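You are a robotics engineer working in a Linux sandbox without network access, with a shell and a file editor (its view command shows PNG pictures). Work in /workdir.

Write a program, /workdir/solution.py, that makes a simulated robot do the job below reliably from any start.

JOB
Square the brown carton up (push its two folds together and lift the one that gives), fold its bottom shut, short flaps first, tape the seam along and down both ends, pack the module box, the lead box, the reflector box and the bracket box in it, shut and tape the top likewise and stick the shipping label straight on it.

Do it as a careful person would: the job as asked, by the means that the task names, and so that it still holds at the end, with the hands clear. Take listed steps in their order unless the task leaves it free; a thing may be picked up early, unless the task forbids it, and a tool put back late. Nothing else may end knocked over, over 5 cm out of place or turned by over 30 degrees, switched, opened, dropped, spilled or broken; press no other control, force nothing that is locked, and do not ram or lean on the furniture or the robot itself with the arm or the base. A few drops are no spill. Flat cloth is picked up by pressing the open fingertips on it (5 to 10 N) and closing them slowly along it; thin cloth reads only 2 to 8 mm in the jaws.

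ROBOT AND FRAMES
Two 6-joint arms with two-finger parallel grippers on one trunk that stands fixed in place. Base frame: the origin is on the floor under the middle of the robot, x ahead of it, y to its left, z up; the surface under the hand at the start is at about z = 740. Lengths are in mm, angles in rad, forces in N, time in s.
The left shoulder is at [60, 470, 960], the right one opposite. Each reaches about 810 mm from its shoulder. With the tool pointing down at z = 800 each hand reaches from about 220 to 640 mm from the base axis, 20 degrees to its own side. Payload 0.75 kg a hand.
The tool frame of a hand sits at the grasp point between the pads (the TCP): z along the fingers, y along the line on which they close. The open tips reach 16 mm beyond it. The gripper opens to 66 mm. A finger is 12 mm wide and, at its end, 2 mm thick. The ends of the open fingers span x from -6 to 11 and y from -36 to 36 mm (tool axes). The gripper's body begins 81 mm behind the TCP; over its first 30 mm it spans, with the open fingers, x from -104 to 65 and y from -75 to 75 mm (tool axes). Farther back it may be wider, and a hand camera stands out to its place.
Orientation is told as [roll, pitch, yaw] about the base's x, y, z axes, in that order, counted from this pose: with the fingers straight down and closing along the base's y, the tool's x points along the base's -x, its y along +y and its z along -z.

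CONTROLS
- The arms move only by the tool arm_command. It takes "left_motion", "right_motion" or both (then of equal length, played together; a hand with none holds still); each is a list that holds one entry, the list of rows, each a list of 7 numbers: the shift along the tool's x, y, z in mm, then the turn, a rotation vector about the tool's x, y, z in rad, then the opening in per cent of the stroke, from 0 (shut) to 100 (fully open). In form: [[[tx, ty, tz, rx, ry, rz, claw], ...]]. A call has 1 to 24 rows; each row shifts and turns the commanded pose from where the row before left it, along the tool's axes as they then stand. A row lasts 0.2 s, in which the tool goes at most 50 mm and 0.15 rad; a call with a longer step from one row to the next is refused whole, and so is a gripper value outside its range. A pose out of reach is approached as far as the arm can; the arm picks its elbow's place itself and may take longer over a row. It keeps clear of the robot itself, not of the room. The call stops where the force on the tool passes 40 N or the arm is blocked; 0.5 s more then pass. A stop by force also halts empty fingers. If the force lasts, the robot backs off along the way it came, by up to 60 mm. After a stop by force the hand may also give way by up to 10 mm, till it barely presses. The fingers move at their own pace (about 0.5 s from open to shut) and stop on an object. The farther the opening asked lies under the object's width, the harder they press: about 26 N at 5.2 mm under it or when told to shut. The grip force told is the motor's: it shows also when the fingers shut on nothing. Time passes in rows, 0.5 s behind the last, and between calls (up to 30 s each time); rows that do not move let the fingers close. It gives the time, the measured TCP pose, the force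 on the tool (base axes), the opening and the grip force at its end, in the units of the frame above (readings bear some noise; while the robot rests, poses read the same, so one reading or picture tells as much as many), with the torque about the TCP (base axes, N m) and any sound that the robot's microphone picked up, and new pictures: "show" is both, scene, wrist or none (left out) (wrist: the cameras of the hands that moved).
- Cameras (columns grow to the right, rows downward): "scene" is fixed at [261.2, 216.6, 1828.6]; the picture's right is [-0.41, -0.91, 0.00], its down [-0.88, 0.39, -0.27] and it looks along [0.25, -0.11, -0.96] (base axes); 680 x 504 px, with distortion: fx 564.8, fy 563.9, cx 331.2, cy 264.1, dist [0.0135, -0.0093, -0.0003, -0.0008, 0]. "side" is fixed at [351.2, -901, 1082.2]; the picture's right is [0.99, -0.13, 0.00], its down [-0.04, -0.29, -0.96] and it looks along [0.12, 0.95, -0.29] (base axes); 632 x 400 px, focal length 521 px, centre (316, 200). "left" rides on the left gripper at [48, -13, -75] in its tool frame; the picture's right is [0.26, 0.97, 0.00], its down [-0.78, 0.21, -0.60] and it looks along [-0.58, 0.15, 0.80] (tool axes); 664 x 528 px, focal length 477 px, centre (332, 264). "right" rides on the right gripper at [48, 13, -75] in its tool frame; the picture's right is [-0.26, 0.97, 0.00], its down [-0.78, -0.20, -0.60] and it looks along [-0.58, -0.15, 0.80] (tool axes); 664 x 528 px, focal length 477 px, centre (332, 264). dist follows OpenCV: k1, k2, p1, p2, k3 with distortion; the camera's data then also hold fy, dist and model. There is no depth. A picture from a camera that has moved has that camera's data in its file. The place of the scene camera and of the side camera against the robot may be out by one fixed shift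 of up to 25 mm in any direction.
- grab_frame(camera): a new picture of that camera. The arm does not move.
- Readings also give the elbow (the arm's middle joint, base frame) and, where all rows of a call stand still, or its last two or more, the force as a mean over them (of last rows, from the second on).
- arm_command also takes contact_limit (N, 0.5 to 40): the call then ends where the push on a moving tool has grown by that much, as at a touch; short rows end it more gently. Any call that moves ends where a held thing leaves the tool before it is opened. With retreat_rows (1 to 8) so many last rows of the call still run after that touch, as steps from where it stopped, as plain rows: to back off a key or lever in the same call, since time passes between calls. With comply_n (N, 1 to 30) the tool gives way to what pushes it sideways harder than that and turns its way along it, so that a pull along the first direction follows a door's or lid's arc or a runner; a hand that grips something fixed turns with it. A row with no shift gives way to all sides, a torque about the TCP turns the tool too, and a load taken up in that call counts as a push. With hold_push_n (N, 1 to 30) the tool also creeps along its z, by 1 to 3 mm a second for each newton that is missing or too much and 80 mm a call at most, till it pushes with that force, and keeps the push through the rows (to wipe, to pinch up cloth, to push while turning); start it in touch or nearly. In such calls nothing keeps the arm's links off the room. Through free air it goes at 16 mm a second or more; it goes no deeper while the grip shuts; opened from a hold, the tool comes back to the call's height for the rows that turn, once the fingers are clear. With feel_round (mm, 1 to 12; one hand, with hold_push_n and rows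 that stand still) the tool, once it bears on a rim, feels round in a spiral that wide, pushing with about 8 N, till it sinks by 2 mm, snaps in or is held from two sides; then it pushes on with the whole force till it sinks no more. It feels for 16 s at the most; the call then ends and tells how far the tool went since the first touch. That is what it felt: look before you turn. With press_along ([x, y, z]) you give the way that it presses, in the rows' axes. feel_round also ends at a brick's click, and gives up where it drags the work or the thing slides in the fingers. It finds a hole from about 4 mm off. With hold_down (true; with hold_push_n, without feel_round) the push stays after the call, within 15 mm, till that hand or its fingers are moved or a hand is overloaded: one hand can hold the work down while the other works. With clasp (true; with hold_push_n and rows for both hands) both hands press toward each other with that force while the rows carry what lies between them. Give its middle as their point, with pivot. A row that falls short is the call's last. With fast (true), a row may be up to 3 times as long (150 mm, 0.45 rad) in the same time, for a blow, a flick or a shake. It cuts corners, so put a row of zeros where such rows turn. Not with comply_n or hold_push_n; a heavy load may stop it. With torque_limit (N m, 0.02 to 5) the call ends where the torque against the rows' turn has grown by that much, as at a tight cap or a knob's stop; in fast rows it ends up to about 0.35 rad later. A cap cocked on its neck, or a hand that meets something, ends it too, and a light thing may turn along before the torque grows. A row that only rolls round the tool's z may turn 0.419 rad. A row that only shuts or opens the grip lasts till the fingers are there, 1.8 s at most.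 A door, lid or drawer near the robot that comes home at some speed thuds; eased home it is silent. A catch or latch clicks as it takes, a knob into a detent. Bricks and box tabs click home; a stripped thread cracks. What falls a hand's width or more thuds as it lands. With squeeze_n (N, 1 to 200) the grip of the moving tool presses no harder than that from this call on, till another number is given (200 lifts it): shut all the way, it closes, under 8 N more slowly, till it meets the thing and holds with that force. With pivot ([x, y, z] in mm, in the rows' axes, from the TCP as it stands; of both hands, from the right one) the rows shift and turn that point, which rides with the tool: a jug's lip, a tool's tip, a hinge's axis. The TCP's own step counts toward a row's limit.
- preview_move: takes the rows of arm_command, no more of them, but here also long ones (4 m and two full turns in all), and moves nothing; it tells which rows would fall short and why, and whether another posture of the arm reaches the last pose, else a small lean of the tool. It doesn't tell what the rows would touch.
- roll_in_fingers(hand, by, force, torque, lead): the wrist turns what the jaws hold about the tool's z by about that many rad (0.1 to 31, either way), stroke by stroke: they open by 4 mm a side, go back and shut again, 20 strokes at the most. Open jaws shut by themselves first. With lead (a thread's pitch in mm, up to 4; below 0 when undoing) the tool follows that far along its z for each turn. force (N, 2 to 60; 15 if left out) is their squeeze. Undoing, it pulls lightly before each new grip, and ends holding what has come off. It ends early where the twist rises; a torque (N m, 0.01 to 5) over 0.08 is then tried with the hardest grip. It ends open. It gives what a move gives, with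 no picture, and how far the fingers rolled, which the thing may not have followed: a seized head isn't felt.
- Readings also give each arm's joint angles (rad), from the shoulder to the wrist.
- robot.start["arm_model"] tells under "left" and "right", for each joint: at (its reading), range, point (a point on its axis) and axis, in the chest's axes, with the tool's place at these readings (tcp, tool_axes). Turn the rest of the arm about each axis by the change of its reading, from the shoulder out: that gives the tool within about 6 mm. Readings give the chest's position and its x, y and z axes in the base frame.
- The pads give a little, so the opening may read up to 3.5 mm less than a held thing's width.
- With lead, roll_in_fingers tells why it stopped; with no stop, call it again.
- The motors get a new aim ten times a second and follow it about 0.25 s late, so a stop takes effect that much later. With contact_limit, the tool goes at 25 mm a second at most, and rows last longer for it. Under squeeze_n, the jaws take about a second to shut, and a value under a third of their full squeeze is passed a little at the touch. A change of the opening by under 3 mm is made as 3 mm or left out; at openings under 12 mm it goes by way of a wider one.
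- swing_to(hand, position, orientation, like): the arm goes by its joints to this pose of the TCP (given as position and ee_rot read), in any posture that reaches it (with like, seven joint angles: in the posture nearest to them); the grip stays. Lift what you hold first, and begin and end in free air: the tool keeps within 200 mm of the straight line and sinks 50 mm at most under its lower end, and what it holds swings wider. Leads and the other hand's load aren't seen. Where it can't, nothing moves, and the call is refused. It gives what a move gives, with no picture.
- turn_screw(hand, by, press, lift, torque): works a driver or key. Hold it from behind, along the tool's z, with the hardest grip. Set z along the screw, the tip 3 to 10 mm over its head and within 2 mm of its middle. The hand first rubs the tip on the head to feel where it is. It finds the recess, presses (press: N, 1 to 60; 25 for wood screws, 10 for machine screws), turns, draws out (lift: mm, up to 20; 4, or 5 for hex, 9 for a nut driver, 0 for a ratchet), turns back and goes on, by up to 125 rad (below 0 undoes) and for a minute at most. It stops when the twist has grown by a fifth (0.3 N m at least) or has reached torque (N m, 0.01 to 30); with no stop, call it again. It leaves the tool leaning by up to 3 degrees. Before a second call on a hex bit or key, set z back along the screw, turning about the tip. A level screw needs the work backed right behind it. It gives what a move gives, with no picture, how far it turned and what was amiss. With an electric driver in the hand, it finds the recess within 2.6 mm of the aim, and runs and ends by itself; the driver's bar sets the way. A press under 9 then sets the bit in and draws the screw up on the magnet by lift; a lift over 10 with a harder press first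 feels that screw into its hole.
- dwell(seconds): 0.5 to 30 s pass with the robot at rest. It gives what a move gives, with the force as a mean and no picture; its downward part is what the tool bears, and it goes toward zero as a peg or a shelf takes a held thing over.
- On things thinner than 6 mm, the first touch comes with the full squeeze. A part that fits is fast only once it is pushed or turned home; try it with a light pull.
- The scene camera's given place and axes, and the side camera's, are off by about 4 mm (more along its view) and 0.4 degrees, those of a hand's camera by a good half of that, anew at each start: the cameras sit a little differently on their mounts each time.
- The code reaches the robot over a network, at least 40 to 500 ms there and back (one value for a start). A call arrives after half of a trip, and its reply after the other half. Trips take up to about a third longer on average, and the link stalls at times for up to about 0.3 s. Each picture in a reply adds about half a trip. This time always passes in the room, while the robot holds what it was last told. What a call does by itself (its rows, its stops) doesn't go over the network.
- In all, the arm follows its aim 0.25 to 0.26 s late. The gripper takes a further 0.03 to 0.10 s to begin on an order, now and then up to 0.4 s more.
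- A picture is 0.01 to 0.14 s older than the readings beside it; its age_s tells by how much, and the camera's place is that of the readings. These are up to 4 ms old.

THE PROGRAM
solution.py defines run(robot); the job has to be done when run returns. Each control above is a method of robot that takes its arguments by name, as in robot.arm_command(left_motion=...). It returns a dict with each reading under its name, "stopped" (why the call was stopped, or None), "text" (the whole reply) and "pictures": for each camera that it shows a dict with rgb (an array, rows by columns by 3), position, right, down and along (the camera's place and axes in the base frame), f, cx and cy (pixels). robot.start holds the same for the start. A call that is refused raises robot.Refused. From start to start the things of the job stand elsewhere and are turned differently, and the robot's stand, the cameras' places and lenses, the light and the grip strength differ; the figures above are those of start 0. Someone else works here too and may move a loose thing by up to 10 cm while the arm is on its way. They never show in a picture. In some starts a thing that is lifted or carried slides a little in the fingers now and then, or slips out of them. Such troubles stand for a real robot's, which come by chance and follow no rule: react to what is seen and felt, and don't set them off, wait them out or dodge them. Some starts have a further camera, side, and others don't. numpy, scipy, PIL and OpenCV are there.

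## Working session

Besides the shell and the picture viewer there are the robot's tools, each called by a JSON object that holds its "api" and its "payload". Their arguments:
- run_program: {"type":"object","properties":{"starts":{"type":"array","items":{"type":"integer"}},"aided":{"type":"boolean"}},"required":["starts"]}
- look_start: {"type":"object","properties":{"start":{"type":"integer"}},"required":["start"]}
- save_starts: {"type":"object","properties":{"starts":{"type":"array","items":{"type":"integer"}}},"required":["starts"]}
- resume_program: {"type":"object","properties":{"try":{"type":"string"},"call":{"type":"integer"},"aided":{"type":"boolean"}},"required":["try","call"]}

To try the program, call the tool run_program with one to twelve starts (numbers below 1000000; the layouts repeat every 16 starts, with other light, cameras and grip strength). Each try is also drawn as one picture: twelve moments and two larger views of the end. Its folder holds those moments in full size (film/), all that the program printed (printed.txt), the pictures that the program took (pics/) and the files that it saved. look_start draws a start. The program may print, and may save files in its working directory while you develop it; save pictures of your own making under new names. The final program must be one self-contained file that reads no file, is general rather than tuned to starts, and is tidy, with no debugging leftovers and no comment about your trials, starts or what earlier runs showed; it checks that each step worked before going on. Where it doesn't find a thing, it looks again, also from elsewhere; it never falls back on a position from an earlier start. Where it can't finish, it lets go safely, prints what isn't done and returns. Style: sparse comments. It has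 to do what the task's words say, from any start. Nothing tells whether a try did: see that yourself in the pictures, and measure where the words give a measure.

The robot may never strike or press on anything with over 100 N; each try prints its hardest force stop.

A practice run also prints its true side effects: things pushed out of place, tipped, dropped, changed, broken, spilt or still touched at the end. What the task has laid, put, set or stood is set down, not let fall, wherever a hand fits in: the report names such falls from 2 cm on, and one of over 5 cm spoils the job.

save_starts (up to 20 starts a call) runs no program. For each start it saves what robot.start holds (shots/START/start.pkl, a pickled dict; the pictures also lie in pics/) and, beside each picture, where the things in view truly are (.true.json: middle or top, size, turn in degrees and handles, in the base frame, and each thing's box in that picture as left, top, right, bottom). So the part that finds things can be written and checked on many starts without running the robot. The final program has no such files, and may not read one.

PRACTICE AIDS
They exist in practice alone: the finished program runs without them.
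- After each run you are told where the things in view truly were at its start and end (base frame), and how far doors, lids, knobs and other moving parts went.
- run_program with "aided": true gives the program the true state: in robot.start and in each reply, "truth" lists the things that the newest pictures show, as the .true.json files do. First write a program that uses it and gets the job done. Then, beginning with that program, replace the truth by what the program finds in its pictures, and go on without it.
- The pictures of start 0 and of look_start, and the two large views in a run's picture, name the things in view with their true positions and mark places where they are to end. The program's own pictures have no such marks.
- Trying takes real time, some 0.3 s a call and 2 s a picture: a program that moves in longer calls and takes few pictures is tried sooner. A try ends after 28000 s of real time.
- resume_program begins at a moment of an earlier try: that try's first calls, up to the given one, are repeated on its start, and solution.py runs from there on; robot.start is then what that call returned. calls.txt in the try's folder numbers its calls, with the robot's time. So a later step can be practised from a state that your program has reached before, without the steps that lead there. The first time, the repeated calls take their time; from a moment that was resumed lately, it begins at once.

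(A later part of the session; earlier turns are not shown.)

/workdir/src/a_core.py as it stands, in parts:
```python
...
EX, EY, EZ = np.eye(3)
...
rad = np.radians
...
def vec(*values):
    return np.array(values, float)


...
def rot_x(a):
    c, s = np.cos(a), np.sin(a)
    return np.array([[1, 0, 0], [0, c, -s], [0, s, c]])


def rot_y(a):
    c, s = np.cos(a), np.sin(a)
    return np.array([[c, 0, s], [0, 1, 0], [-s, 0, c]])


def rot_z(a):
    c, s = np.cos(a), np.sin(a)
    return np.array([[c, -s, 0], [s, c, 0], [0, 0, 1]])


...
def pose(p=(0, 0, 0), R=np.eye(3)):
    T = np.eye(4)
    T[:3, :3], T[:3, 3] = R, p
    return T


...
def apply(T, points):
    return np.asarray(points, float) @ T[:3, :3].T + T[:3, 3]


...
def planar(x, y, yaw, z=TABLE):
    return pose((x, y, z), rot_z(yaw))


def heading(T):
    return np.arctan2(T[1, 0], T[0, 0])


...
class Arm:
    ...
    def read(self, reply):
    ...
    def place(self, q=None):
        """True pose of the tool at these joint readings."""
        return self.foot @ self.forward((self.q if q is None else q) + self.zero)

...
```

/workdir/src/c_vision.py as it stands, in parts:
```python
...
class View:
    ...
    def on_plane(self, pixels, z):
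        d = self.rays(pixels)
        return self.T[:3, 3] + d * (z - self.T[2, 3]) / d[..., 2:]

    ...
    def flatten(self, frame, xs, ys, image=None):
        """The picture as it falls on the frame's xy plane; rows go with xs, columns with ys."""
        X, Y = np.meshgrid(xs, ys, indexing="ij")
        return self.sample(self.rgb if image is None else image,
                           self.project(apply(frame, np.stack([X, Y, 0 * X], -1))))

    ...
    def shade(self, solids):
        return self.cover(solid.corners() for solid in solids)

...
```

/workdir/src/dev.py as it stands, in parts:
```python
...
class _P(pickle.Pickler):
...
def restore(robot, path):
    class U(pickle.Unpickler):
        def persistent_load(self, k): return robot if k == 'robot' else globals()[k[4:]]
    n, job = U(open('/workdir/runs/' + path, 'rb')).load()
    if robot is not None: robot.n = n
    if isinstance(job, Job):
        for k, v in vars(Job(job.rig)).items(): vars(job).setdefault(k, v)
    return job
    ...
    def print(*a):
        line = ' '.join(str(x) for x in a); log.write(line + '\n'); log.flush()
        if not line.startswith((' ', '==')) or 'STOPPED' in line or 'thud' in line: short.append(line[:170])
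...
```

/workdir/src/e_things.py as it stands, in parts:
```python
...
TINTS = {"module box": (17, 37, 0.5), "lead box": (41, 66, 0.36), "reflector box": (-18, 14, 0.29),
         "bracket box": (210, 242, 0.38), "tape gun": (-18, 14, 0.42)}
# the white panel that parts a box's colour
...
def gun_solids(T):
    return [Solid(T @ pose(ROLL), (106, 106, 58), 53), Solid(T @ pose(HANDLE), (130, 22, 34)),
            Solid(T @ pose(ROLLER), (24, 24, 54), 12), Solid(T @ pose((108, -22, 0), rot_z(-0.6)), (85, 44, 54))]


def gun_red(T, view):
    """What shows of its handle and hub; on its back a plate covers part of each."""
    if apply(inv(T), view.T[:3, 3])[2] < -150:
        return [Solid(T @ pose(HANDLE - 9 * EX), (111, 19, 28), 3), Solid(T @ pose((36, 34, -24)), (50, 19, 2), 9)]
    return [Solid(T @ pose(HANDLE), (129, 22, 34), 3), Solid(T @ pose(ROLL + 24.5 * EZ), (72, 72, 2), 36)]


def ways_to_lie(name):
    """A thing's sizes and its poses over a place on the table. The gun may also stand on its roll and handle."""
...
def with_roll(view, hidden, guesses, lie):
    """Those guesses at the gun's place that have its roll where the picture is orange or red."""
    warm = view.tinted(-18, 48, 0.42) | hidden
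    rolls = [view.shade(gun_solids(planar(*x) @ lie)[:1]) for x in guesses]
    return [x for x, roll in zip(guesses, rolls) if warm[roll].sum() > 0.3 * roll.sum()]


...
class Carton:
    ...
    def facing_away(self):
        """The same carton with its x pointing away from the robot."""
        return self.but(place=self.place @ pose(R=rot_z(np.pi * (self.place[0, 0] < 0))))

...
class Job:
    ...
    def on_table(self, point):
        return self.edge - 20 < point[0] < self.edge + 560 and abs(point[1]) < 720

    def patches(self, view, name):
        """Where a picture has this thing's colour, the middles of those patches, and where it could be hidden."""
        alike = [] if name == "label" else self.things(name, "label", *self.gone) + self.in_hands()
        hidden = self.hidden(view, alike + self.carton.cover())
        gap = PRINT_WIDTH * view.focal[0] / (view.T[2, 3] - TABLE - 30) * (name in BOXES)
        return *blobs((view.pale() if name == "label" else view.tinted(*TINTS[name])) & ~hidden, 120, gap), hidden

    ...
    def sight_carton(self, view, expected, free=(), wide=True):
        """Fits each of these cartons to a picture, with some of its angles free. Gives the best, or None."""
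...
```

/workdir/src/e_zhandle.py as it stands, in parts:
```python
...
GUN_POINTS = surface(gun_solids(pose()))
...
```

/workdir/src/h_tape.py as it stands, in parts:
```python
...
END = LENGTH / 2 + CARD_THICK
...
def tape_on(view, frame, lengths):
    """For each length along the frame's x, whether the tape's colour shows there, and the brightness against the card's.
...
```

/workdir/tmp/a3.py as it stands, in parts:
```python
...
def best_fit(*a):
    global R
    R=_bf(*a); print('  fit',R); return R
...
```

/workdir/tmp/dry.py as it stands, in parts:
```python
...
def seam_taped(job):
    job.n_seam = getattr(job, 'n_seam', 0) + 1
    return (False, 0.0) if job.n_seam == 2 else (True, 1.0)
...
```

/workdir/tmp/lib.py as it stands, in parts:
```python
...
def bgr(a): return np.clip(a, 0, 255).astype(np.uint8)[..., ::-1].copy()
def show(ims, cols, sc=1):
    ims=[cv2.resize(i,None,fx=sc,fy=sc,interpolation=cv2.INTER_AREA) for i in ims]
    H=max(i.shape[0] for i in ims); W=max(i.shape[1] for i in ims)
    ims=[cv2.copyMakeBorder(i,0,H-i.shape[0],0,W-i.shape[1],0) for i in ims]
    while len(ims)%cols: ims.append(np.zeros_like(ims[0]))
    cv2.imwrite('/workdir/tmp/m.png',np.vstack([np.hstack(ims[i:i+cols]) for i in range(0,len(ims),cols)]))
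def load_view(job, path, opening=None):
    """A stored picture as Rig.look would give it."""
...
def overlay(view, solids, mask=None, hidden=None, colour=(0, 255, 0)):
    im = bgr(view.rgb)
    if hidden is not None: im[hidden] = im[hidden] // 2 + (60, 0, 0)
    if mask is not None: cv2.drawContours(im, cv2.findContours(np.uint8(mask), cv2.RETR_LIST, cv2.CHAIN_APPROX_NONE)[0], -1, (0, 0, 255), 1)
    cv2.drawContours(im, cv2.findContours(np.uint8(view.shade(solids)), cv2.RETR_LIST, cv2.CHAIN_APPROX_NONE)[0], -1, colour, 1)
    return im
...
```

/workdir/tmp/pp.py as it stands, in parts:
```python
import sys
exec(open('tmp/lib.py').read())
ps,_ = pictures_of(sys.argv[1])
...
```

```bash
cd /workdir && cat > tmp/t152.py <<'EOF'
exec(open('tmp/lib.py').read())
job = restore(None,'128_start152/ck_failed.pkl')
v = load_view(job,'128_start152/pics/470_scene.png')
name='tape gun'
mask, middles, hidden = job.patches(v,name)
print(middles, job.last_seen[name], job.places.get(name))
ims=[]
for size, lie in ways_to_lie(name):
    def shape(x): return gun_red(planar(*x) @ lie, v)
    parts = [solid.T[:3, 3] for solid in shape(np.zeros(3))]
    points = [(v.on_plane(middle, part[2]), part) for middle in middles for part in parts]
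    starts = [vec(*(p - rot_z(yaw) @ part)[:2], yaw) for p, part in points if job.on_table(p) for yaw in rad(np.arange(-180,180,15))]
    n=len(starts); starts = with_roll(v, hidden, starts, lie)
    fit, share, x = best_fit(v, mask, hidden, shape, starts, (30, 30, 0.5), 3)
    print(n, len(starts), fit, share, x)
    if x is not None:
        im=overlay(v, shape(x), mask, hidden)
        cv2.drawContours(im, cv2.findContours(np.uint8(v.shade(gun_solids(planar(*x)@lie))), cv2.RETR_LIST, cv2.CHAIN_APPROX_NONE)[0], -1, (255,255,0), 1)
        ims.append(cv2.resize(im[240:400,360:600],None,fx=3,fy=3,interpolation=cv2.INTER_CUBIC))
ims.append(cv2.resize(bgr(v.rgb)[240:400,360:600],None,fx=3,fy=3,interpolation=cv2.INTER_CUBIC))
show(ims,2)
job.carton = restore(None,'128_start152/ck_failed.pkl').carton
print(job.carton.place)
top = job.carton.facing_away().top()
for f,end in (('476_left', top @ pose(R=rot_z(np.pi))), ('480_right', top)):
    v = load_view(job,f'128_start152/pics/{f}.png')
    down = end @ pose((END, 0, 0), rot_y(np.pi / 2))
    print(f, tape_on(v, down, np.arange(8.0, 33, 2)))
    red, green, blue = v.rgb.transpose(2, 0, 1)
    L=np.arange(8.0,33,2)
    for nm,image in (('sat',(red - blue) / (red + 1)),('red',(red - green) / np.maximum(red - blue, 1))):
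        print(nm,[np.round(np.median(v.flatten(down, L, np.arange(y - 8.0, y + 9, 2), image), axis=1)*100) for y in (0,-51,51)])
    cv2.imwrite(f'tmp/fl_{f}.png', cv2.resize(bgr(v.flatten(down,np.arange(-20,90.),np.arange(-90,91.))),None,fx=3,fy=3))
EOF
python3 tmp/t152.py; ls runs/128_start152/; tail -30 runs/128_start152/calls.txt | tail -3
```

```text
[array([520.7, 320.3]), array([461.3, 337.8])] [ 574.4 -296.   740. ] None
96 54 0.41879895561357705 0.9996591683708248 [ 530.3 -301.2    2. ]
96 47 0.458029197080292 0.999271137026239 [ 546.6 -271.1    2. ]
96 51 0.677198325085649 0.9994750656167979 [ 537.5 -300.4    2.1]
[[  0.7   0.7   0.  369.9]
 [ -0.7   0.7   0.   14.5]
 [  0.    0.    1.  740. ]
 [  0.    0.    0.    1. ]]
476_left (array([ True,  True,  True,  True,  True,  True,  True,  True,  True,  True,  True,  True,  True]), array([0.6, 0.6, 0.6, 0.6, 0.6, 0.6, 0.6, 0.6, 0.6, 0.5, 0.6, 0.6, 0.6], dtype=float32))
sat [array([78., 77., 76., 78., 77., 75., 76., 72., 44., 41., 41., 41., 42.], dtype=float32), array([41., 42., 42., 41., 41., 41., 41., 43., 42., 41., 42., 42., 41.], dtype=float32), array([-3., -3., -3., -3., -3., -3., -3., -3., -2., -2., -2., -3., -2.], dtype=float32)]
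red [array([47., 48., 47., 47., 48., 49., 48., 47., 50., 48., 46., 48., 48.], dtype=float32), array([48., 49., 47., 47., 47., 46., 48., 47., 49., 50., 48., 48., 46.], dtype=float32), array([202., 172., 215., 181., 202.,  53., 203., 196., 272., 293., 330., 196., 184.], dtype=float32)]
480_right (array([ True,  True,  True,  True,  True,  True,  True,  True,  True,  True,  True,  True,  True]), array([1.6, 1.6, 1.6, 1.6, 1.6, 1.6, 1.6, 1.6, 1.6, 1.6, 1.6, 1.6, 1.6], dtype=float32))
sat [array([68., 68., 68., 68., 68., 68., 68., 68., 68., 68., 68., 69., 69.], dtype=float32), array([4., 4., 4., 4., 5., 4., 4., 4., 4., 4., 4., 3., 4.], dtype=float32), array([42., 42., 42., 43., 43., 43., 43., 43., 43., 43., 43., 43., 43.], dtype=float32)]
red [array([52., 52., 53., 52., 52., 52., 52., 52., 53., 52., 52., 52., 52.], dtype=float32), array([11., 12., 30., 30., 37., 47., 30., 31., 18., 34., 32., 26., 22.], dtype=float32), array([47., 47., 47., 47., 47., 47., 47., 47., 47., 47., 47., 47., 47.], dtype=float32)]
calls.txt
ck_00_calibrate.pkl
ck_01_take_stock.pkl
ck_02_open_flat.pkl
ck_03_stand_up.pkl
ck_04_make_square.pkl
ck_05_fold_short_flaps.pkl
ck_06_fold_long_flaps.pkl
ck_failed.pkl
film
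film.png
log.txt
pics
printed.txt
solution.py
618 1213.5 s swing_to
619 1213.7 s grab_frame
620 1214.0 s grab_frame
```

View /workdir/tmp/m.png

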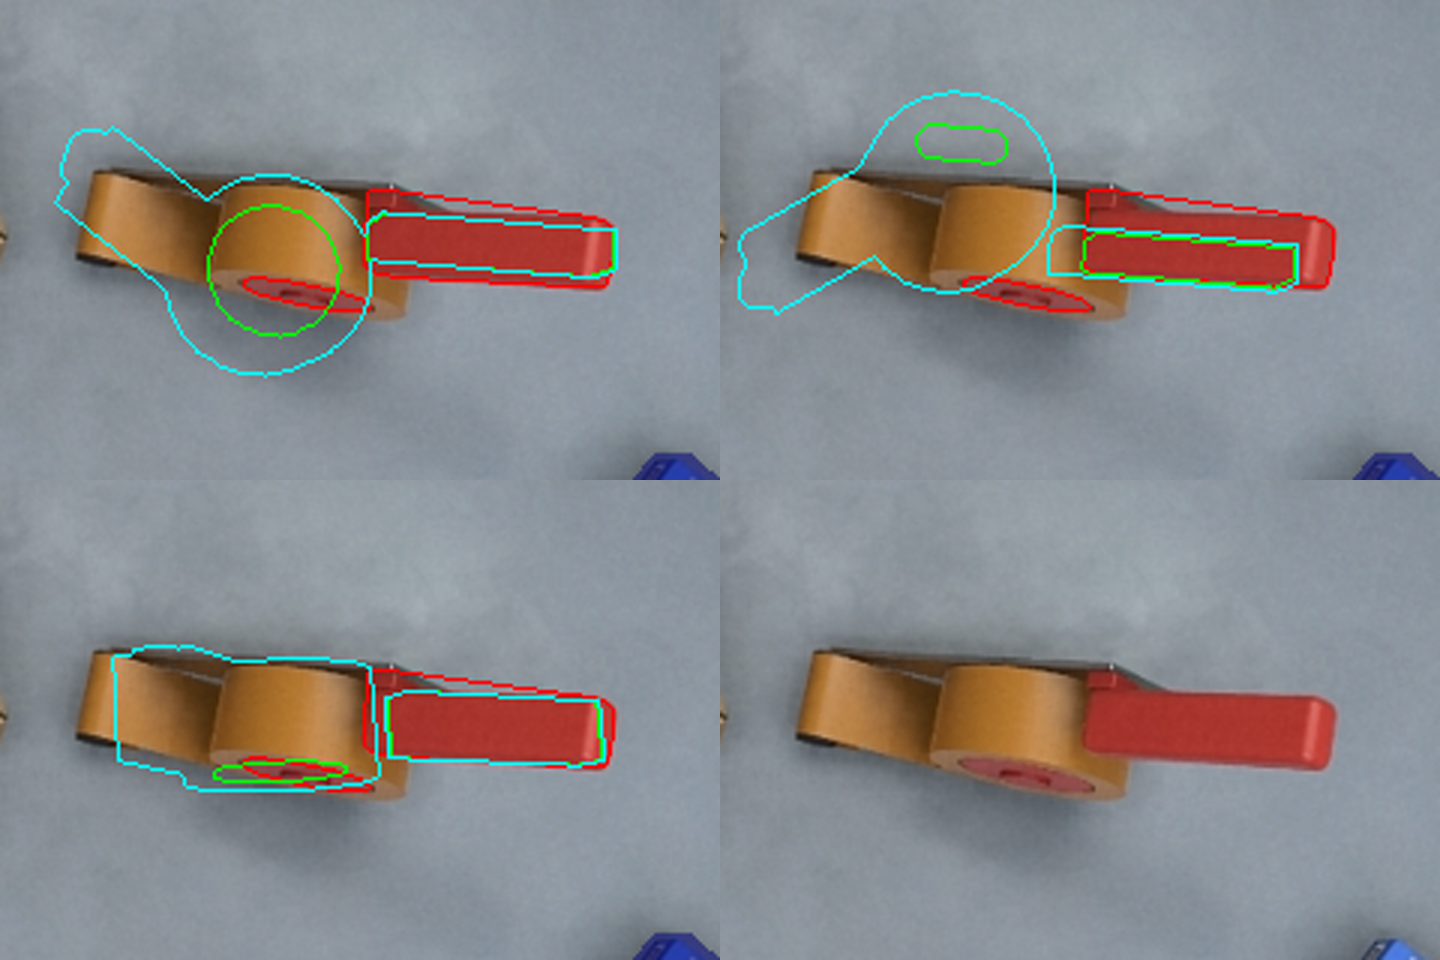

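```bash
cd /workdir && cat > tmp/t152.py <<'EOF'
exec(open('tmp/lib.py').read())
job = restore(None,'128_start152/ck_06_fold_long_flaps.pkl'); job.carton.long=90.0
job.places.pop('tape gun')
v = load_view(job,'128_start152/pics/470_scene.png')
job.carton = job.sight_carton(v,[job.carton]); print(job.carton.place[:3,3], np.degrees(heading(job.carton.place)))
name='tape gun'
mask, middles, hidden = job.patches(v,name)
ims=[]; res=[]
for sgn in (1,-1):
  for pitch in range(-45,46,5):
    R = rot_x(sgn*np.pi/2) @ rot_z(rad(pitch))
    lie = pose(-apply(pose(R=R), GUN_POINTS)[:,2].min()*EZ, R)
    def shape(x): return gun_red(planar(*x) @ lie, v)
    parts = [solid.T[:3, 3] for solid in shape(np.zeros(3))]
    points = [(v.on_plane(middle, part[2]), part) for middle in middles for part in parts]
    starts = [vec(*(p - rot_z(yaw) @ part)[:2], yaw) for p, part in points if job.on_table(p) for yaw in rad(np.arange(-180,180,15))]
    starts = with_roll(v, hidden, starts, lie)
    fit, share, x = best_fit(v, mask, hidden, shape, starts, (30, 30, 0.5), 3)
    print(sgn,pitch, round(lie[2,3],1), round(fit,2), x)
    res.append((fit,x,lie))
for fit,x,lie in sorted(res,key=lambda r:-r[0])[:2]:
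    im=overlay(v, gun_red(planar(*x) @ lie, v), mask, hidden)
    cv2.drawContours(im, cv2.findContours(np.uint8(v.shade(gun_solids(planar(*x)@lie))), cv2.RETR_LIST, cv2.CHAIN_APPROX_NONE)[0], -1, (255,255,0), 1)
    ims.append(cv2.resize(im[240:400,360:600],None,fx=2.8,fy=2.8,interpolation=cv2.INTER_CUBIC))
for f in ('486_scene','575_scene','663_scene','664_side'): ims.append(cv2.imread(f'runs/128_start152/pics/{f}.png'))
show(ims,2)
top = job.carton.facing_away().top()
print(seam_taped.__name__, [ (a.mean()) for a in tape_on(load_view(job,'128_start152/pics/471_scene.png'), job.carton.top(), np.arange(-102.0, 103, 3))])
for f,end in (('476_left', top @ pose(R=rot_z(np.pi))), ('480_right', top)):
    v = load_view(job,f'128_start152/pics/{f}.png')
    down = end @ pose((END, 0, 0), rot_y(np.pi / 2))
    print(f, tape_on(v, down, np.arange(8.0, 33, 2)))
    red, green, blue = v.rgb.transpose(2, 0, 1)
    L=np.arange(8.0,33,2)
    for nm,image in (('sat',(red - blue) / (red + 1)),('red',(red - green) / np.maximum(red - blue, 1))):
        print(nm,[np.round(np.median(v.flatten(down, L, np.arange(y - 8.0, y + 9, 2), image), axis=1)*100) for y in (0,-51,51)])
EOF
python3 tmp/t152.py
```

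```text
[392.7  -9.3 740. ] -38.53003405632458
1 -45 147.7 0.76 [ 513.7 -260.1    1.8]
1 -40 141.6 0.74 [ 506.8 -260.2    1.9]
1 -35 134.4 0.75 [ 527.4 -256.5    1.8]
1 -30 126.2 0.73 [ 589.1 -423.    -1.1]
1 -25 117.3 0.71 [ 532.9 -254.1    1.8]
1 -20 107.5 0.68 [ 536.4 -254.7    1.8]
1 -15 96.9 0.65 [ 539.8 -255.7    1.8]
1 -10 85.9 0.63 [ 521.1 -282.1    2.1]
1 -5 75.3 0.62 [ 526.3 -289.     2.1]
1 0 64.2 0.59 [ 533.4 -296.1    2.1]
1 5 52.5 0.58 [ 565.8 -289.1    1.8]
1 10 55.2 0.54 [ 565.  -286.7    1.8]
1 15 67.7 0.63 [ 543.2 -313.4    2.1]
1 20 79.8 0.64 [ 542.8 -313.5    2.1]
1 25 91.2 0.64 [ 543.1 -326.9    2.2]
1 30 101.9 0.64 [ 543.7 -333.1    2.2]
1 35 111.8 0.63 [ 545.3 -337.7    2.2]
1 40 120.9 0.57 [ 543.  -335.3    2.3]
1 45 129.0 0.55 [ 556.5 -308.5    1.9]
-1 -45 103.6 0.58 [ 530.3 -299.3    2.1]
-1 -40 93.3 0.58 [ 531.7 -299.7    2.1]
-1 -35 82.3 0.62 [ 529.4 -294.8    2.1]
-1 -30 70.7 0.64 [ 530.8 -293.2    2.1]
-1 -25 58.5 0.68 [ 539.8 -306.3    2.1]
-1 -20 49.2 0.69 [ 538.6 -302.1    2.1]
-1 -15 52.1 0.72 [ 535.7 -297.3    2.1]
-1 -10 55.9 0.75 [ 532.2 -291.     2.1]
-1 -5 59.2 0.77 [ 530.  -286.9    2. ]
-1 0 62.0 0.78 [ 529.5 -284.     2. ]
-1 5 65.6 0.77 [ 527.8 -283.5    2. ]
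-1 10 68.7 0.77 [ 527.5 -283.3    2. ]
-1 15 71.3 0.77 [ 527.7 -284.6    2. ]
-1 20 74.5 0.78 [ 528.  -286.8    2. ]
-1 25 77.2 0.78 [ 528.3 -288.5    1.9]
-1 30 79.3 0.78 [ 528.8 -290.8    1.9]
-1 35 82.0 0.8 [ 529.5 -293.6    1.9]
-1 40 84.0 0.82 [ 529.5 -294.8    1.9]
-1 45 90.3 0.85 [ 529.2 -297.3    1.9]
seam_taped [np.float64(1.0), np.float32(1.0526481)]
476_left (array([ True,  True,  True,  True,  True,  True,  True,  True,  True,  True,  True,  True,  True]), array([1., 1., 1., 1., 1., 1., 1., 1., 1., 1., 1., 1., 1.], dtype=float32))
sat [array([79., 79., 80., 80., 78., 78., 79., 79., 78., 79., 77., 77., 78.], dtype=float32), array([40., 40., 41., 41., 41., 41., 41., 41., 42., 42., 42., 42., 40.], dtype=float32), array([38., 38., 39., 39., 40., 38., 39., 39., 39., 40., 40., 40., 40.], dtype=float32)]
red [array([48., 46., 47., 46., 46., 47., 46., 47., 47., 47., 47., 47., 47.], dtype=float32), array([48., 47., 48., 51., 50., 50., 48., 49., 47., 46., 49., 48., 45.], dtype=float32), array([47., 46., 46., 46., 48., 47., 48., 46., 49., 46., 47., 47., 48.], dtype=float32)]
480_right (array([False, False, False, False, False, False, False, False, False, False, False, False, False]), array([1. , 1. , 1. , 1. , 0.9, 0.9, 0.9, 0.9, 0.9, 0.9, 0.9, 0.9, 0.9], dtype=float32))
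sat [array([43., 43., 43., 43., 43., 43., 43., 43., 43., 43., 43., 43., 43.], dtype=float32), array([69., 69., 70., 70., 71., 71., 71., 71., 72., 72., 50., 45., 45.], dtype=float32), array([-15.,  -5.,  -5.,  -6.,  -6.,  -0.,   9.,  72.,  71.,  70.,  69.,  69.,  34.], dtype=float32)]
red [array([48., 47., 47., 47., 47., 47., 47., 47., 47., 47., 47., 47., 47.], dtype=float32), array([51., 51., 51., 51., 51., 51., 51., 51., 51., 51., 51., 49., 50.], dtype=float32), array([-980.,   55.,   96.,   72.,  -67.,   96.,   96.,   96.,   95.,   95.,   96.,   96.,   41.], dtype=float32)]
```

View /workdir/tmp/m.png

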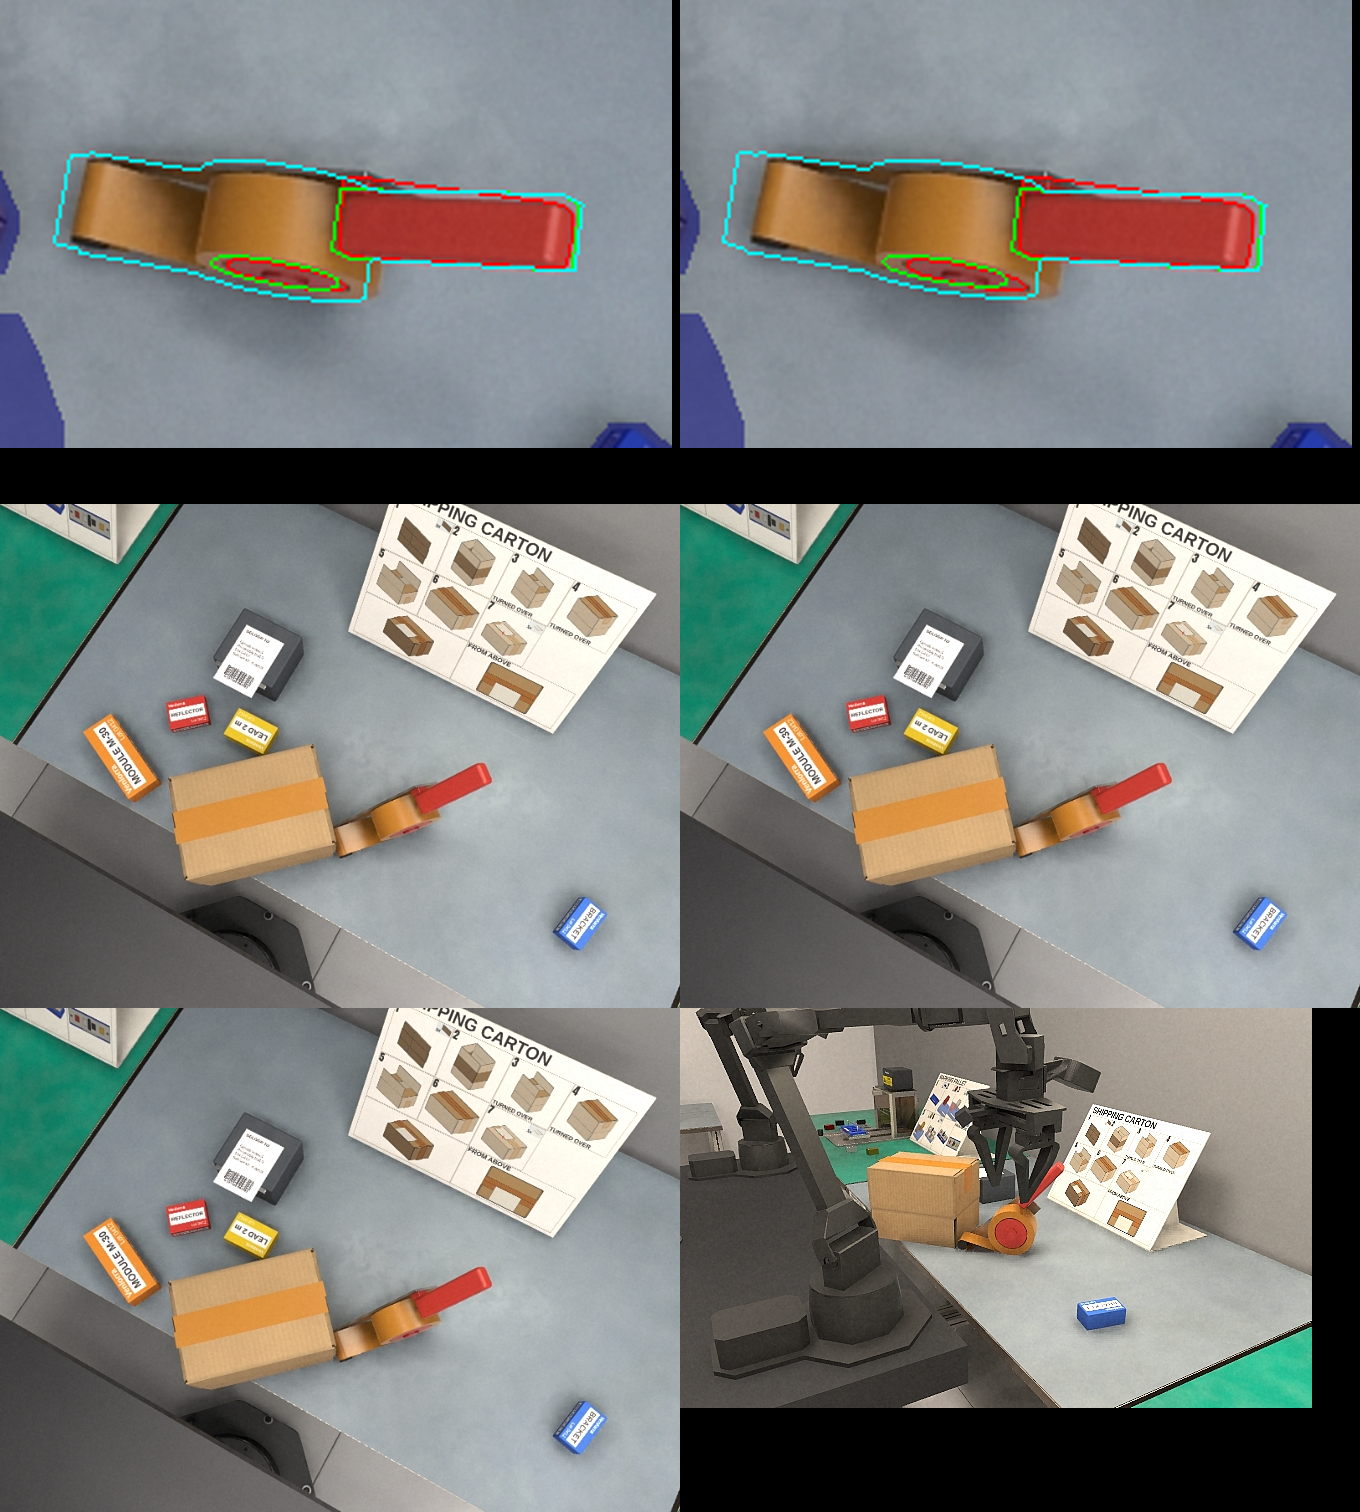

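```bash
cd /workdir && for r in 120_start99 123_start99 126_start111 126_start115; do echo $r; grep -B1 -A2 "out of reach" runs/$r/log.txt | cut -c1-250; done; grep -l "joint 4 at its end\|can't take that pose" runs/1*/log.txt | head; grep -h -A2 "joint 4 at its end\|can't take that pose" runs/11*/log.txt | cut -c1-300 | head -20; cat tmp/ed.py tmp/full.py; sed -n 60,121p src/dev.py
```

```text
120_start99
  glance [89] | true [461. 115. 747.] az 83 axis [ 99 -12   0] th 2 
   #110 arm_command: left hand out of reach, approached as far as the arm can: row 6 (row 6: the arm would meet the robot's body; short by 6.0 mm and 0.0 rad)
  survey [121] [470. 188.] az -7 lying th 45 short 0 long 0 | true [([472.0, 189.0, 742.0], -97.0, 0)]
== ck_02_open_flat: call 121 t 169 cpu 8
123_start99
   lift [ 6.3 10.  -1.8] [-0.3  0.2 -2.5]
   #112 arm_command: left hand out of reach, approached as far as the arm can: row 6 (row 6: the arm would meet the robot's body; short by 11.0 mm and 0.0 rad)
   lift [ 5.8  7.6 -3.1] [ 0.6 -0.1 -0.8]
  survey [123] [468. 189.] az -6 lying th 45 short 0 long 0 | true [([470.0, 190.0, 742.0], -97.0, 0)]
126_start111
   lift [ 6.3  6.5 -3.1] [ 0.2  0.6 -1.7] L [-1.4 -1.5  0.2]
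   #119 arm_command: left hand out of reach, approached as far as the arm can: row 5 (row 5: the arm would meet the robot's body; short by 5.0 mm and 0.0 rad)
   lift [1.8 0.9 2.3] [ 0.2  0.2 -0.2] L [  2.2  -1.2 -93.2]
  survey [130] [468.  86.] az -6 lying th 46 short 0 long 0 | true [([474.0, 85.0, 742.0], -96.0, 0)]
126_start115
   lift [ 6.1  8.5 -2.8] [ 1.1  0.4 -2.3] L [-1.2  0.7  0.4]
   #125 arm_command: left hand out of reach, approached as far as the arm can: row 6 (row 6: the arm would meet the robot's body; short by 9.0 mm and 0.0 rad)
   lift [ 6.8  7.3 -3.2] [ 0.8  0.3 -0.6] L [  0.6  -0.2 -90.6]
  survey [136] [470. 188.] az -7 lying th 45 short 0 long 0 | true [([472.0, 190.0, 742.0], -97.0, 0)]
runs/116_start69/log.txt
runs/117_start79/log.txt
runs/117_start82/log.txt
   #71 arm_command: left hand out of reach, approached as far as the arm can: row 4 (row 4: the arm can't take that pose from this posture; short by 9.0 mm and 0.052 rad)
open flat: the left arm has come to another posture
    misses left [0. 0. 0.] F [7.6, 0.6, -6.7] w 54.2 right [-3.1  1.8 -1. ] F [2.8, -2.0, 2.2] w 66.0
--
   #244 arm_command: right hand out of reach, approached as far as the arm can: row 5 (row 5: joint 4 at its end (1 is at the shoulder); short by 7.0 mm and 0.07 rad)
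   #245 arm_command: right hand out of reach, approached as far as the arm can: row 2 (row 2: joint 4 at its end (1 is at the shoulder); short by 10.0 mm and 0.087 rad)
GUN [([485.0, -302.0, 769.0], -2.0, 0)]
== ck_06_dropped: call 247 t 744 cpu 28
--
   #246 arm_command: right hand out of reach, approached as far as the arm can: row 6 (row 6: joint 4 at its end (1 is at the shoulder); short by 8.0 mm and 0.087 rad)
   #247 arm_command: right hand out of reach, approached as far as the arm can: row 2 (row 2: joint 4 at its end (1 is at the shoulder); short by 8.0 mm and 0.087 rad)
GUN [([565.0, -199.0, 769.0], 12.0, 0)]
== ck_06_dropped: call 249 t 716 cpu 18
def sub(path, *pairs):
    path='/workdir/'+path; s=open(path).read()
    for a,b in zip(pairs[::2],pairs[1::2]):
        assert s.count(a)==1,(path,s.count(a),a)
        s=s.replace(a,b)
    open(path,'w').write(s)
def between(path,a,b,new):
    path='/workdir/'+path; s=open(path).read(); i=s.index(a); j=s.index(b,i) if b else len(s)
    open(path,'w').write(s[:i]+new+s[j:])
_play = Rig.play
def play(rig, paths, openings=None, loads=None, **options):
    names = [f.name for f in traceback.extract_stack()]
    try: _play(rig, paths, openings, loads, **options)
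    finally:
        if names[-2] == 'lift': print('   lift', rig.right.force, rig.right.miss(), 'L', rig.left.miss())
        if names[-2] == 'follow': print('   follow', *(f'{a.width} {a.squeeze} {a.miss()}' for a in rig.arms))
Rig.play = play
def run(robot): quiet_run(robot, tries=4)
        elif w[-1] == 'wall': P.append(walls[w[0]]); Q.append(t['centre'])
        elif w[-1] == 'flap': P.append(walls[w[0]] + EX * (50.5 if w[0] in ('front', 'back') else 46.5) * (1 if w[1] == 'top' else -1)); Q.append(t['pivot'])
    if len(P) < 3: return None, None
    P, Q = np.array(P), np.array(Q)
    R = Rotation.align_vectors(Q - Q.mean(0), P - P.mean(0))[0].as_matrix()
    return pose(Q.mean(0) - R @ P.mean(0), R), np.degrees(a)
def truth_line():
    T = RIG.robot.truth
    if not T: return ''
    C, th = true_carton()
    fl = ' '.join(f"{''.join(w[0] for w in k.split()[:2])}={t['now']:.0f}" for k, t in sorted(T.items()) if k.endswith('flap') and abs(t['now']) > 2)
    if C is None: return ' | true ' + fl + str([(t['centre'], t['yaw'], t['tilt']) for k, t in T.items() if k == 'brown carton'])
    return f" | true {C[:3, 3].round()} az {wrap(azimuth_of(C[:3, 1]), 180):.0f} axis {(100 * C[:3, 0]).round().astype(int)} th {th:.0f} " + fl
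def state(tag='', cams=('scene', 'side')):
    if cams: snap(*cams)
    print(f'{tag} [{RIG.robot.n}]' + truth_line())
def _told(c):
    return f"{c.place[:2, 3].round()} az {np.degrees(heading(c.place)):.0f} {'lying' if c.lying else round(c.level)} th {c.angle:.0f} short {c.short:.0f} long {c.long:.0f}"
_survey, _glance = Job.survey, Job.glance
def survey(job, *a, **k):
    before = dict(job.places)
    _survey(job, *a, **k)
    moved = [f'{n} {flat_values(T) * (1, 1, 57.3)}' for n, T in job.places.items() if n not in before or apart(before[n], T)[0] > 8]
    print(f'  survey [{job.rig.robot.n}]', _told(job.carton) + truth_line(), *moved)
def glance(job):
    _glance(job); print(f'  glance [{job.rig.robot.n}]' + truth_line())
Job.survey, Job.glance = survey, glance
_back_off = back_off
def back_off(job):
    r = job.rig.robot.last
    print('    misses', *(f"{a.name} {a.miss()} F {r.get(a.name + '_contact_force')} w {a.width}" for a in job.rig.arms))
    _back_off(job)
FLAT_STEPS = [step for _, steps in STEPS for step in steps]
def quiet_run(robot, **k):
    import builtins, io
    global print
    log = open('log.txt', 'w'); short = []
    def print(*a):
        line = ' '.join(str(x) for x in a); log.write(line + '\n'); log.flush()
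        if not line.startswith((' ', '==')) or 'STOPPED' in line or 'thud' in line: short.append(line[:170])
    dev_run(robot, **k)
    builtins.print('\n'.join(short[:4] + short[4:][-5:]))
def dev_run(robot, resume=None, until=99, tries=2, then=None):
    global RIG
    robot = Counted(robot)
    job = restore(robot, resume) if resume else Job(Rig(robot))
    RIG = job.rig
    first = int(resume.split('ck_')[1][:2]) + 1 if resume else 0
    try:
        for k, step in list(enumerate(FLAT_STEPS))[first:until + 1]:
            attempt(job, *step, tries=tries)
            checkpoint(job, f'{k:02d}_{step[0].__name__}')
        if then: then(job)
        if until >= len(FLAT_STEPS): stand_back(job)
    except Exception as e:
        print('GAVE UP', repr(e), [f'{f.name}:{f.lineno}' for f in traceback.extract_tb(e.__traceback__)][2:])
        checkpoint(job, 'failed'); state('end')
    return job
_withdraw_gun = withdraw_gun
def withdraw_gun(job):
    _withdraw_gun(job); snap('scene', 'left'); t = job.rig.robot.truth.get('red tape gun'); arm = job.rig.right
    if t: print('   gun centre in nominal gun frame', apply(GUN_HOLD @ inv(arm.place()), t['centre']), 'w', arm.width, 'tilt', t.get('tilt'))
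```

```bash
cd /workdir && cat src/g_flaps.py; grep -B3 -A4 "#697" runs/128_start155/log.txt | cut -c1-260
```

```text
# ---------------------------------------------------------------- flaps, and turning the carton

SHORT, LONG = (1, 3), (0, 2)
OVERBENT = {SHORT: 138.0, LONG: 90.0}
HAND_BUT_TIPS = np.vstack([BODY, finger_points(0, 25)])


def sides_for(rig, carton, pair):
    """Gives each arm the one of two opposite sides that lies toward it."""
    return dict(zip(rig.arms, sorted(pair, key=lambda k: -carton.wall(k)[1, 3])))


def choose_pair(job, options, points, solids, enough=20.0):
    """Chooses for both arms from options(arm), so that the hands also keep clear of each other."""
    for first in (job.rig.right, job.rig.left):
        second = job.rig.other(first)
        try:
            (poses, tag), posture = choose(first, [(c, P, (P, tag)) for c, P, tag in options(first)], points, solids, enough)
            moving = [hand_solids(T, 0) for T in poses]
            return {first: (tag, posture), second: choose(second, options(second), points, solids, enough, moving)}
        except Failed:
            continue
    raise Failed("the two hands find no way to get there together")


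def on_flap(carton, k, fold, grasp, out=0.0):
    """Shut fingertips on the outer face of a flap. grasp: the hand's turn from square on, its tilt, its closing line."""
    turn, tilt, across = grasp
    wall, flap = carton.wall(k), carton.flap(k, fold)
    tilt = np.interp(fold, [-60, -10, 90, 140], [84, tilt, tilt, 12 + abs(turn) / 5])
    R = wall[:3, :3] @ tool_axes(lean(turn, tilt), across)
    return touch(apply(flap, (-CARD_THICK / 2, 0, np.interp(fold, [90, 140], [56, 51]))), -flap[:3, 0], R, out)


def fold_reached(carton, k, arm):
    x, _, z = apply(inv(carton.flap(k, 0)) @ arm.place(), TIP)
    return np.degrees(np.arctan2(x, z)) + 4


def plan_flaps(job, carton, pair):
    sides, far = sides_for(job.rig, carton, pair), OVERBENT[pair]
    first = min(carton.long if pair == LONG else carton.short, 0.0) - 4
    beside = carton.but(level=carton.level - 10).panels(20, LONG) * (pair == SHORT)

    def options(arm):
        found = []
        for turn in (0, 25, -25, 50, -50):
            for tilt in (32, 45):
                for across in (EX, -EX, EY, -EY):
                    grasp = (turn, tilt, across)
                    poses = [on_flap(carton, sides[arm], first, grasp, 25)]
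                    poses += [on_flap(carton, sides[arm], fold, grasp) for fold in np.linspace(first, far, 7)]
                    found.append((abs(turn) / 50 + (pair == LONG) * (abs(across[0]) + (45 - tilt) / 40), poses, grasp))
        return found

    return sides, first, choose_pair(job, options, HAND_BUT_TIPS, job.solids() + beside + carton.panels()[::2] + [TOP], 14)


def fold_flaps(job, pair, seconds):
    """Pushes two opposite flaps in at once and holds them there, so that the creases set."""
    rig, carton, far = job.rig, job.carton, OVERBENT[pair]
    sides, first, plans = plan_flaps(job, carton, pair)
    for arm, (_, posture) in plans.items():
        job.go(arm, posture, 0)
    job.glance()

    def push(steps, forces):
        rig.play({arm: [on_flap(carton, k, fold, plans[arm][0], out) for fold, out, _ in steps] for arm, k in sides.items()},
                 loads={arm: [[(-carton.flap(k, fold)[:3, 0] * forces[arm] * share, TIP)] for fold, _, share in steps]
                        for arm, k in sides.items()})

    forces = dict.fromkeys(rig.arms, 6.0 if pair == LONG else 4.0)
    push([(first, out, 0) for out in (18, 12, 6, 2)], forces)
    for begin, end in zip((first, 36, 70), (36, 70, far)):
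        push([(fold, 0, np.interp(fold, [first + 4, first + 30], [0, 1])) for fold in np.linspace(begin, end, 3 + int((end - begin) / 5))], forces)
        more = dict(forces)
        for _ in range(5):
            behind = [arm for arm, k in sides.items() if fold_reached(carton, k, arm) < end - (3.5 if end == far else 12)
                      and -arm.force @ carton.flap(k, end)[:3, 0] < 24]
            if not behind:
                break
            more.update({arm: more[arm] + 3 for arm in behind})
            push([(end, 0, 1)] * 2, more)
    reached = min(fold_reached(carton, k, arm) for arm, k in sides.items())
    rig.wait(seconds)
    rest = 88.0 if pair == SHORT else 52.0
    push([(fold, 0, 0) for fold in np.arange(far - 3, rest - 30, -6)] + [(rest - 30, 15, 0), (rest - 30, 35, 0)], forces)
    check(reached > far - 14, "the flaps do not go down")
    job.carton = carton.but(angle=90.0, **{"short" if pair == SHORT else "long": rest})


def fold_short_flaps(job):
    if job.carton.level == BOTTOM_UP:
        make_square(job)
    else:
        job.survey()
        arrange(job, lambda carton: plan_flaps(job, carton, SHORT) and 0, (-55, -70, -42, 70, -90))
    fold_flaps(job, SHORT, 180)


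def fold_long_flaps(job):
    job.survey(*(job.carton.but(long=fold) for fold in (job.carton.long, 0.0, 40.0)), wanted=["tape gun"])
    arrange(job, lambda carton: plan_flaps(job, carton, LONG) and taping_cost(job, carton), TAPING_AZIMUTHS)
    fold_flaps(job, LONG, 120)


def spread_flaps(job):
    """Bends the long top flaps outward, to let a hand in."""
    rig = job.rig
    job.survey(free=("long",))
    carton = job.carton
    sides = sides_for(rig, carton, LONG)

    def hand(arm, fold, out, up, grasp):
        flap = carton.flap(sides[arm], fold)
        R = carton.wall(sides[arm])[:3, :3] @ tool_axes(lean(*grasp), -EY)
        return shifted(touch(apply(flap, (CARD_THICK / 2, 0, 60)), flap[:3, 0], R, out), up * EZ)

    first = min(carton.long, 0.0)
    steps = [(first, 17, up) for up in (50, 36, 24, 12, 0)] + [(first, out, 0) for out in (13, 9)]
    steps += [(fold, np.interp(fold, [-30, 0], [0, 7]), 0) for fold in np.linspace(first - 4, -96, 22)]
    steps += [(-96, 0, 0)] * 40 + [(fold, 3, 0) for fold in range(-90, -41, 8)] + [(-40, 8, up) for up in (10, 30, 50)]
    plans = choose_pair(job, lambda arm: [(abs(turn) / 60 + tilt / 30, [hand(arm, *step, (turn, tilt)) for step in steps[:30:4]], (turn, tilt))
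                                          for turn in (0, 50, -50) for tilt in (10, 16, 22)], SHUT_HAND, job.solids(), 12)
    for arm, (_, posture) in plans.items():
        job.go(arm, posture, 0)
    job.glance()
    job.carton = carton.but(long=-50.0)
    rig.play({arm: [hand(arm, *step, plans[arm][0]) for step in steps] for arm in rig.arms},
             loads={arm: [[(carton.flap(k, fold)[:3, 0] * np.interp(n, [7, 11, 68, 69], [0, 5, 5, 0]), TIP)]
                          for n, (fold, _, _) in enumerate(steps)] for arm, k in sides.items()})
    job.survey(free=("long",))
    check(job.carton.long < -38, "the top flaps do not stay spread")


def sweep_room(job, cartons):
    """The least room that the walls of these cartons have."""
    rims = [apply(carton.place, np.linspace(carton.corner(k), carton.corner(k + 1), 12) + z * EZ)
            for carton in cartons for k in range(4) for z in (10, 70)]
    return room([pose()], np.vstack(rims), job.solids()) - CARD_THICK


def plan_swivel(job, target):
    """Both hands' postures and ways to take the carton between the fingertips and turn and shift it.
    Spread flaps are pinched instead of the walls beneath them."""
    carton, here = job.carton, job.carton.place
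    turn = wrap(heading(target) - heading(here), np.pi)
    turn += np.pi * (turn < -rad(75))
    steps = [(0, out) for out in (35, 27, 19, 12, 7, 3, 0, -2, -4, -5, -5, -5)]
    steps += [(t, -5) for t in np.linspace(0, 1, 6 + int(abs(turn) * 9 + apart(here, target)[0] / 12))]
    steps += [(1, out) for out in (-5, -5, -5, 0, 5, 15, 25, 35)]
    keys = steps[:1] + [(t, 0) for t in np.linspace(0, 1, 5)] + steps[-1:]
    placed = {t: carton.but(place=planar(*blend(here, target, t)[:2, 3], heading(here) + t * turn)) for t, _ in keys + steps}
    check(sweep_room(job, [placed[t] for t, _ in steps[11:-7]]) > 0, "there is no room to turn the carton")

    def plan(pair):
        pinched = pair == LONG and carton.long < -20
        frames = {arm: {t: placed[t].flap(k, carton.long) if pinched else placed[t].wall(k) for t in placed}
                  for arm, k in sides_for(job.rig, placed[0.5], pair).items()}

        def hand(arm, t, out, first, last, tilt, roll):
            F, swerve = frames[arm][t], first + t * (last - first)
            if pinched:
                return F @ tip_at((0, 0, FLAP - 17 + out), rot_x(rad(swerve)) @ stance(90, 0, roll))
            return touch(apply(F, (-CARD_THICK / 2, 0, carton.level - 30)), -F[:3, 0], F[:3, :3] @ stance(swerve, tilt, roll), out)

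        grasps = [(a, b, tilt, roll) for a in (-40, -20, 0, 20, 40) for b in (-40, -20, 0, 20, 40)
                  for tilt in (58, 42)[:2 - pinched] for roll in (0, 180)]
        plans = choose_pair(job, lambda arm: [((abs(g[0]) + abs(g[1]) + abs(58 - g[2])) / 90, [hand(arm, *key, *g) for key in keys], g)
                                              for g in grasps], OPEN_HAND if pinched else SHUT_HAND, job.solids() + [TOP])
        openings = [34 * pinched * (not 8 <= k < len(steps) - 8) for k in range(1, len(steps))]
        return 0, (openings, {arm: (posture, [hand(arm, *step, *grasp) for step in steps[1:]])
                              for arm, (grasp, posture) in plans.items()})

    return cheapest(plan, [(abs(placed[0.5].wall(pair[0])[0, 0]), pair) for pair in (LONG, SHORT)])


def swivel(job, target):
    openings, plans = plan_swivel(job, target)
    for arm, (posture, _) in plans.items():
        job.go(arm, posture, openings[0])
    job.glance()
    job.carton = job.carton.but(place=target)
    job.rig.play({arm: way for arm, (_, way) in plans.items()}, dict.fromkeys(plans, openings))


def arrange(job, cost_of, azimuths, best_y=-10):
    """Turns and shifts the carton till cost_of finds the next step easy enough. The best azimuth comes first."""
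    def plan(place):
        cost = cost_of(job.carton.but(place=place))
        plan_swivel(job, place)
        return cost, (cost, place)

    def search(job):
        candidates = []
        for k, azimuth in enumerate(azimuths):
            for x in np.arange(max(345, job.edge + 85), 441, 18):
                for y in range(-130, 111, 24):
                    place = planar(x, y, rad(azimuth))
                    spare = sweep_room(job, [job.carton.but(place=place)])
                    if spare > 8:
                        candidates.append((0.35 * k + abs(x - 395) / 50 + abs(y - best_y) / 90 + max(0.0, 1 - spare / 50) ** 2, place))
        return cheapest(plan, candidates, 120)

    for limit in (1.5, 2.5, 4):
        try:
            if job.carton.place[0, 3] > job.edge + 62 and cost_of(job.carton) < limit:
                return
        except Failed:
            pass
        swivel(job, with_room(job, search)[1])
        job.survey()
    cost_of(job.carton)


def plan_flip(job, carton):
    """Both hands' ways to clasp the carton by its long walls, lift it, turn it end over end and set it down."""
    place = carton.facing_away().place
    rising = [(z, 0, np.interp(z, [RIM_X, 215], [20, 0])) for z in np.linspace(RIM_X, 215, 12)]
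    heights = [*np.linspace(215, 70, 16), *np.arange(66, UPRIGHT - HEIGHT / 2 - 2, -4)]
    sinking = [(z, np.pi, np.interp(z, [100, 200], [-36, 0])) for z in heights]
    steps = ([(*rising[0], out) for out in (30, 22, 14, 8, 3, 0, -2, -4)]
             + [(*step, -4) for step in rising + [(215, a, 0) for a in np.linspace(0, np.pi, 32)] + sinking]
             + [(*sinking[-1], out) for out in (-4, 0, 6, 16, 30)])
    check(place[0, 3] < job.board[0, 3] - 140, "the carton stands too near the board")

    def hand(arm, sense, roll, z, turn, tilt, out):
        R = stance(-90 * arm.side, 90 - tilt, roll)
        return place @ pose(z * EZ, rot_y(sense * turn)) @ touch(arm.side * (WIDTH / 2 + CARD_THICK) * EY, arm.side * EY, R, out)

    def plan(sense):
        rated = {arm: rate(arm, [(0, [hand(arm, sense, roll, *step) for step in steps[::5] + steps[-1:]], roll) for roll in (0, 180)],
                           OPEN_HAND, job.solids() + [TOP]) for arm in job.rig.arms}
        cost = sum(cost for cost, _, _ in rated.values()) / 3
        return cost, (cost, {arm: (posture, [hand(arm, sense, roll, *step) for step in steps],
                                   [[(place[:3, 1] * arm.side * 6 * (out < -3), TIP)] for *_, out in steps])
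                             for arm, (_, roll, posture) in rated.items()})

    return cheapest(plan, [(0, 1), (0, -1)])


def turn_over(job):
    """Either way up the carton has the same outline; the tape tells which side is on top."""
    job.survey()
    if not job.flipped or seam_taped(job)[0]:
        arrange(job, lambda carton: plan_flip(job, carton)[0], (-10, 5, -22), 35)
        _, plans = plan_flip(job, job.carton)
        for arm, (posture, _, _) in plans.items():
            job.go(arm, posture, 56)
        job.glance()
        job.flipped = True
        job.rig.play({arm: plan[1] for arm, plan in plans.items()}, loads={arm: plan[2] for arm, plan in plans.items()})
        job.survey()
        check(not seam_taped(job)[0], "the carton is not turned over")
    job.carton = Carton(job.carton.place, UPRIGHT)
  glance [666] | true [408.  -8. 792.] az -51 axis [  0   0 100] th 87 bb=90 bt=-57 fb=90 ft=-58 lt=91 rt=95
  survey [675] [400.  -9.] az -39 103 th 90 short 88 long -58 | true [([356.0, -70.0, 792.0], 140.0, 90)]
  glance [689] | true [403.  -8. 792.] az -40 axis [  0   0 100] th 87 bb=90 bt=-56 fb=90 ft=-59 lt=91 rt=93
   #697 arm_command: stopped in row 2 (right hand): the force on the tool passed its limit at 40 N (the readings are from after the stop); the commanded pose is now the measured one | STOPPED stopped in row 2 (right hand)
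fold long flaps: stopped in row 2 (right hand): the force on the tool passed its limit at 40 N (the readings are from after the stop); the commanded pose is now the measured one
    misses left [0. 0. 0.] F [-2.8, 2.3, 4.8] w 0.0 right [0. 0. 0.] F [4.7, 2.2, 1.4] w 0.0
  survey [706] [417.   7.] az -36 103 th 90 short 88 long 40 | true [([376.0, -56.0, 792.0], 143.0, 90)]
  glance [712] | true [420.   7. 792.] az -37 axis [  0   0 100] th 88 bb=90 bt=48 fb=90 ft=42 lt=88 rt=88
```

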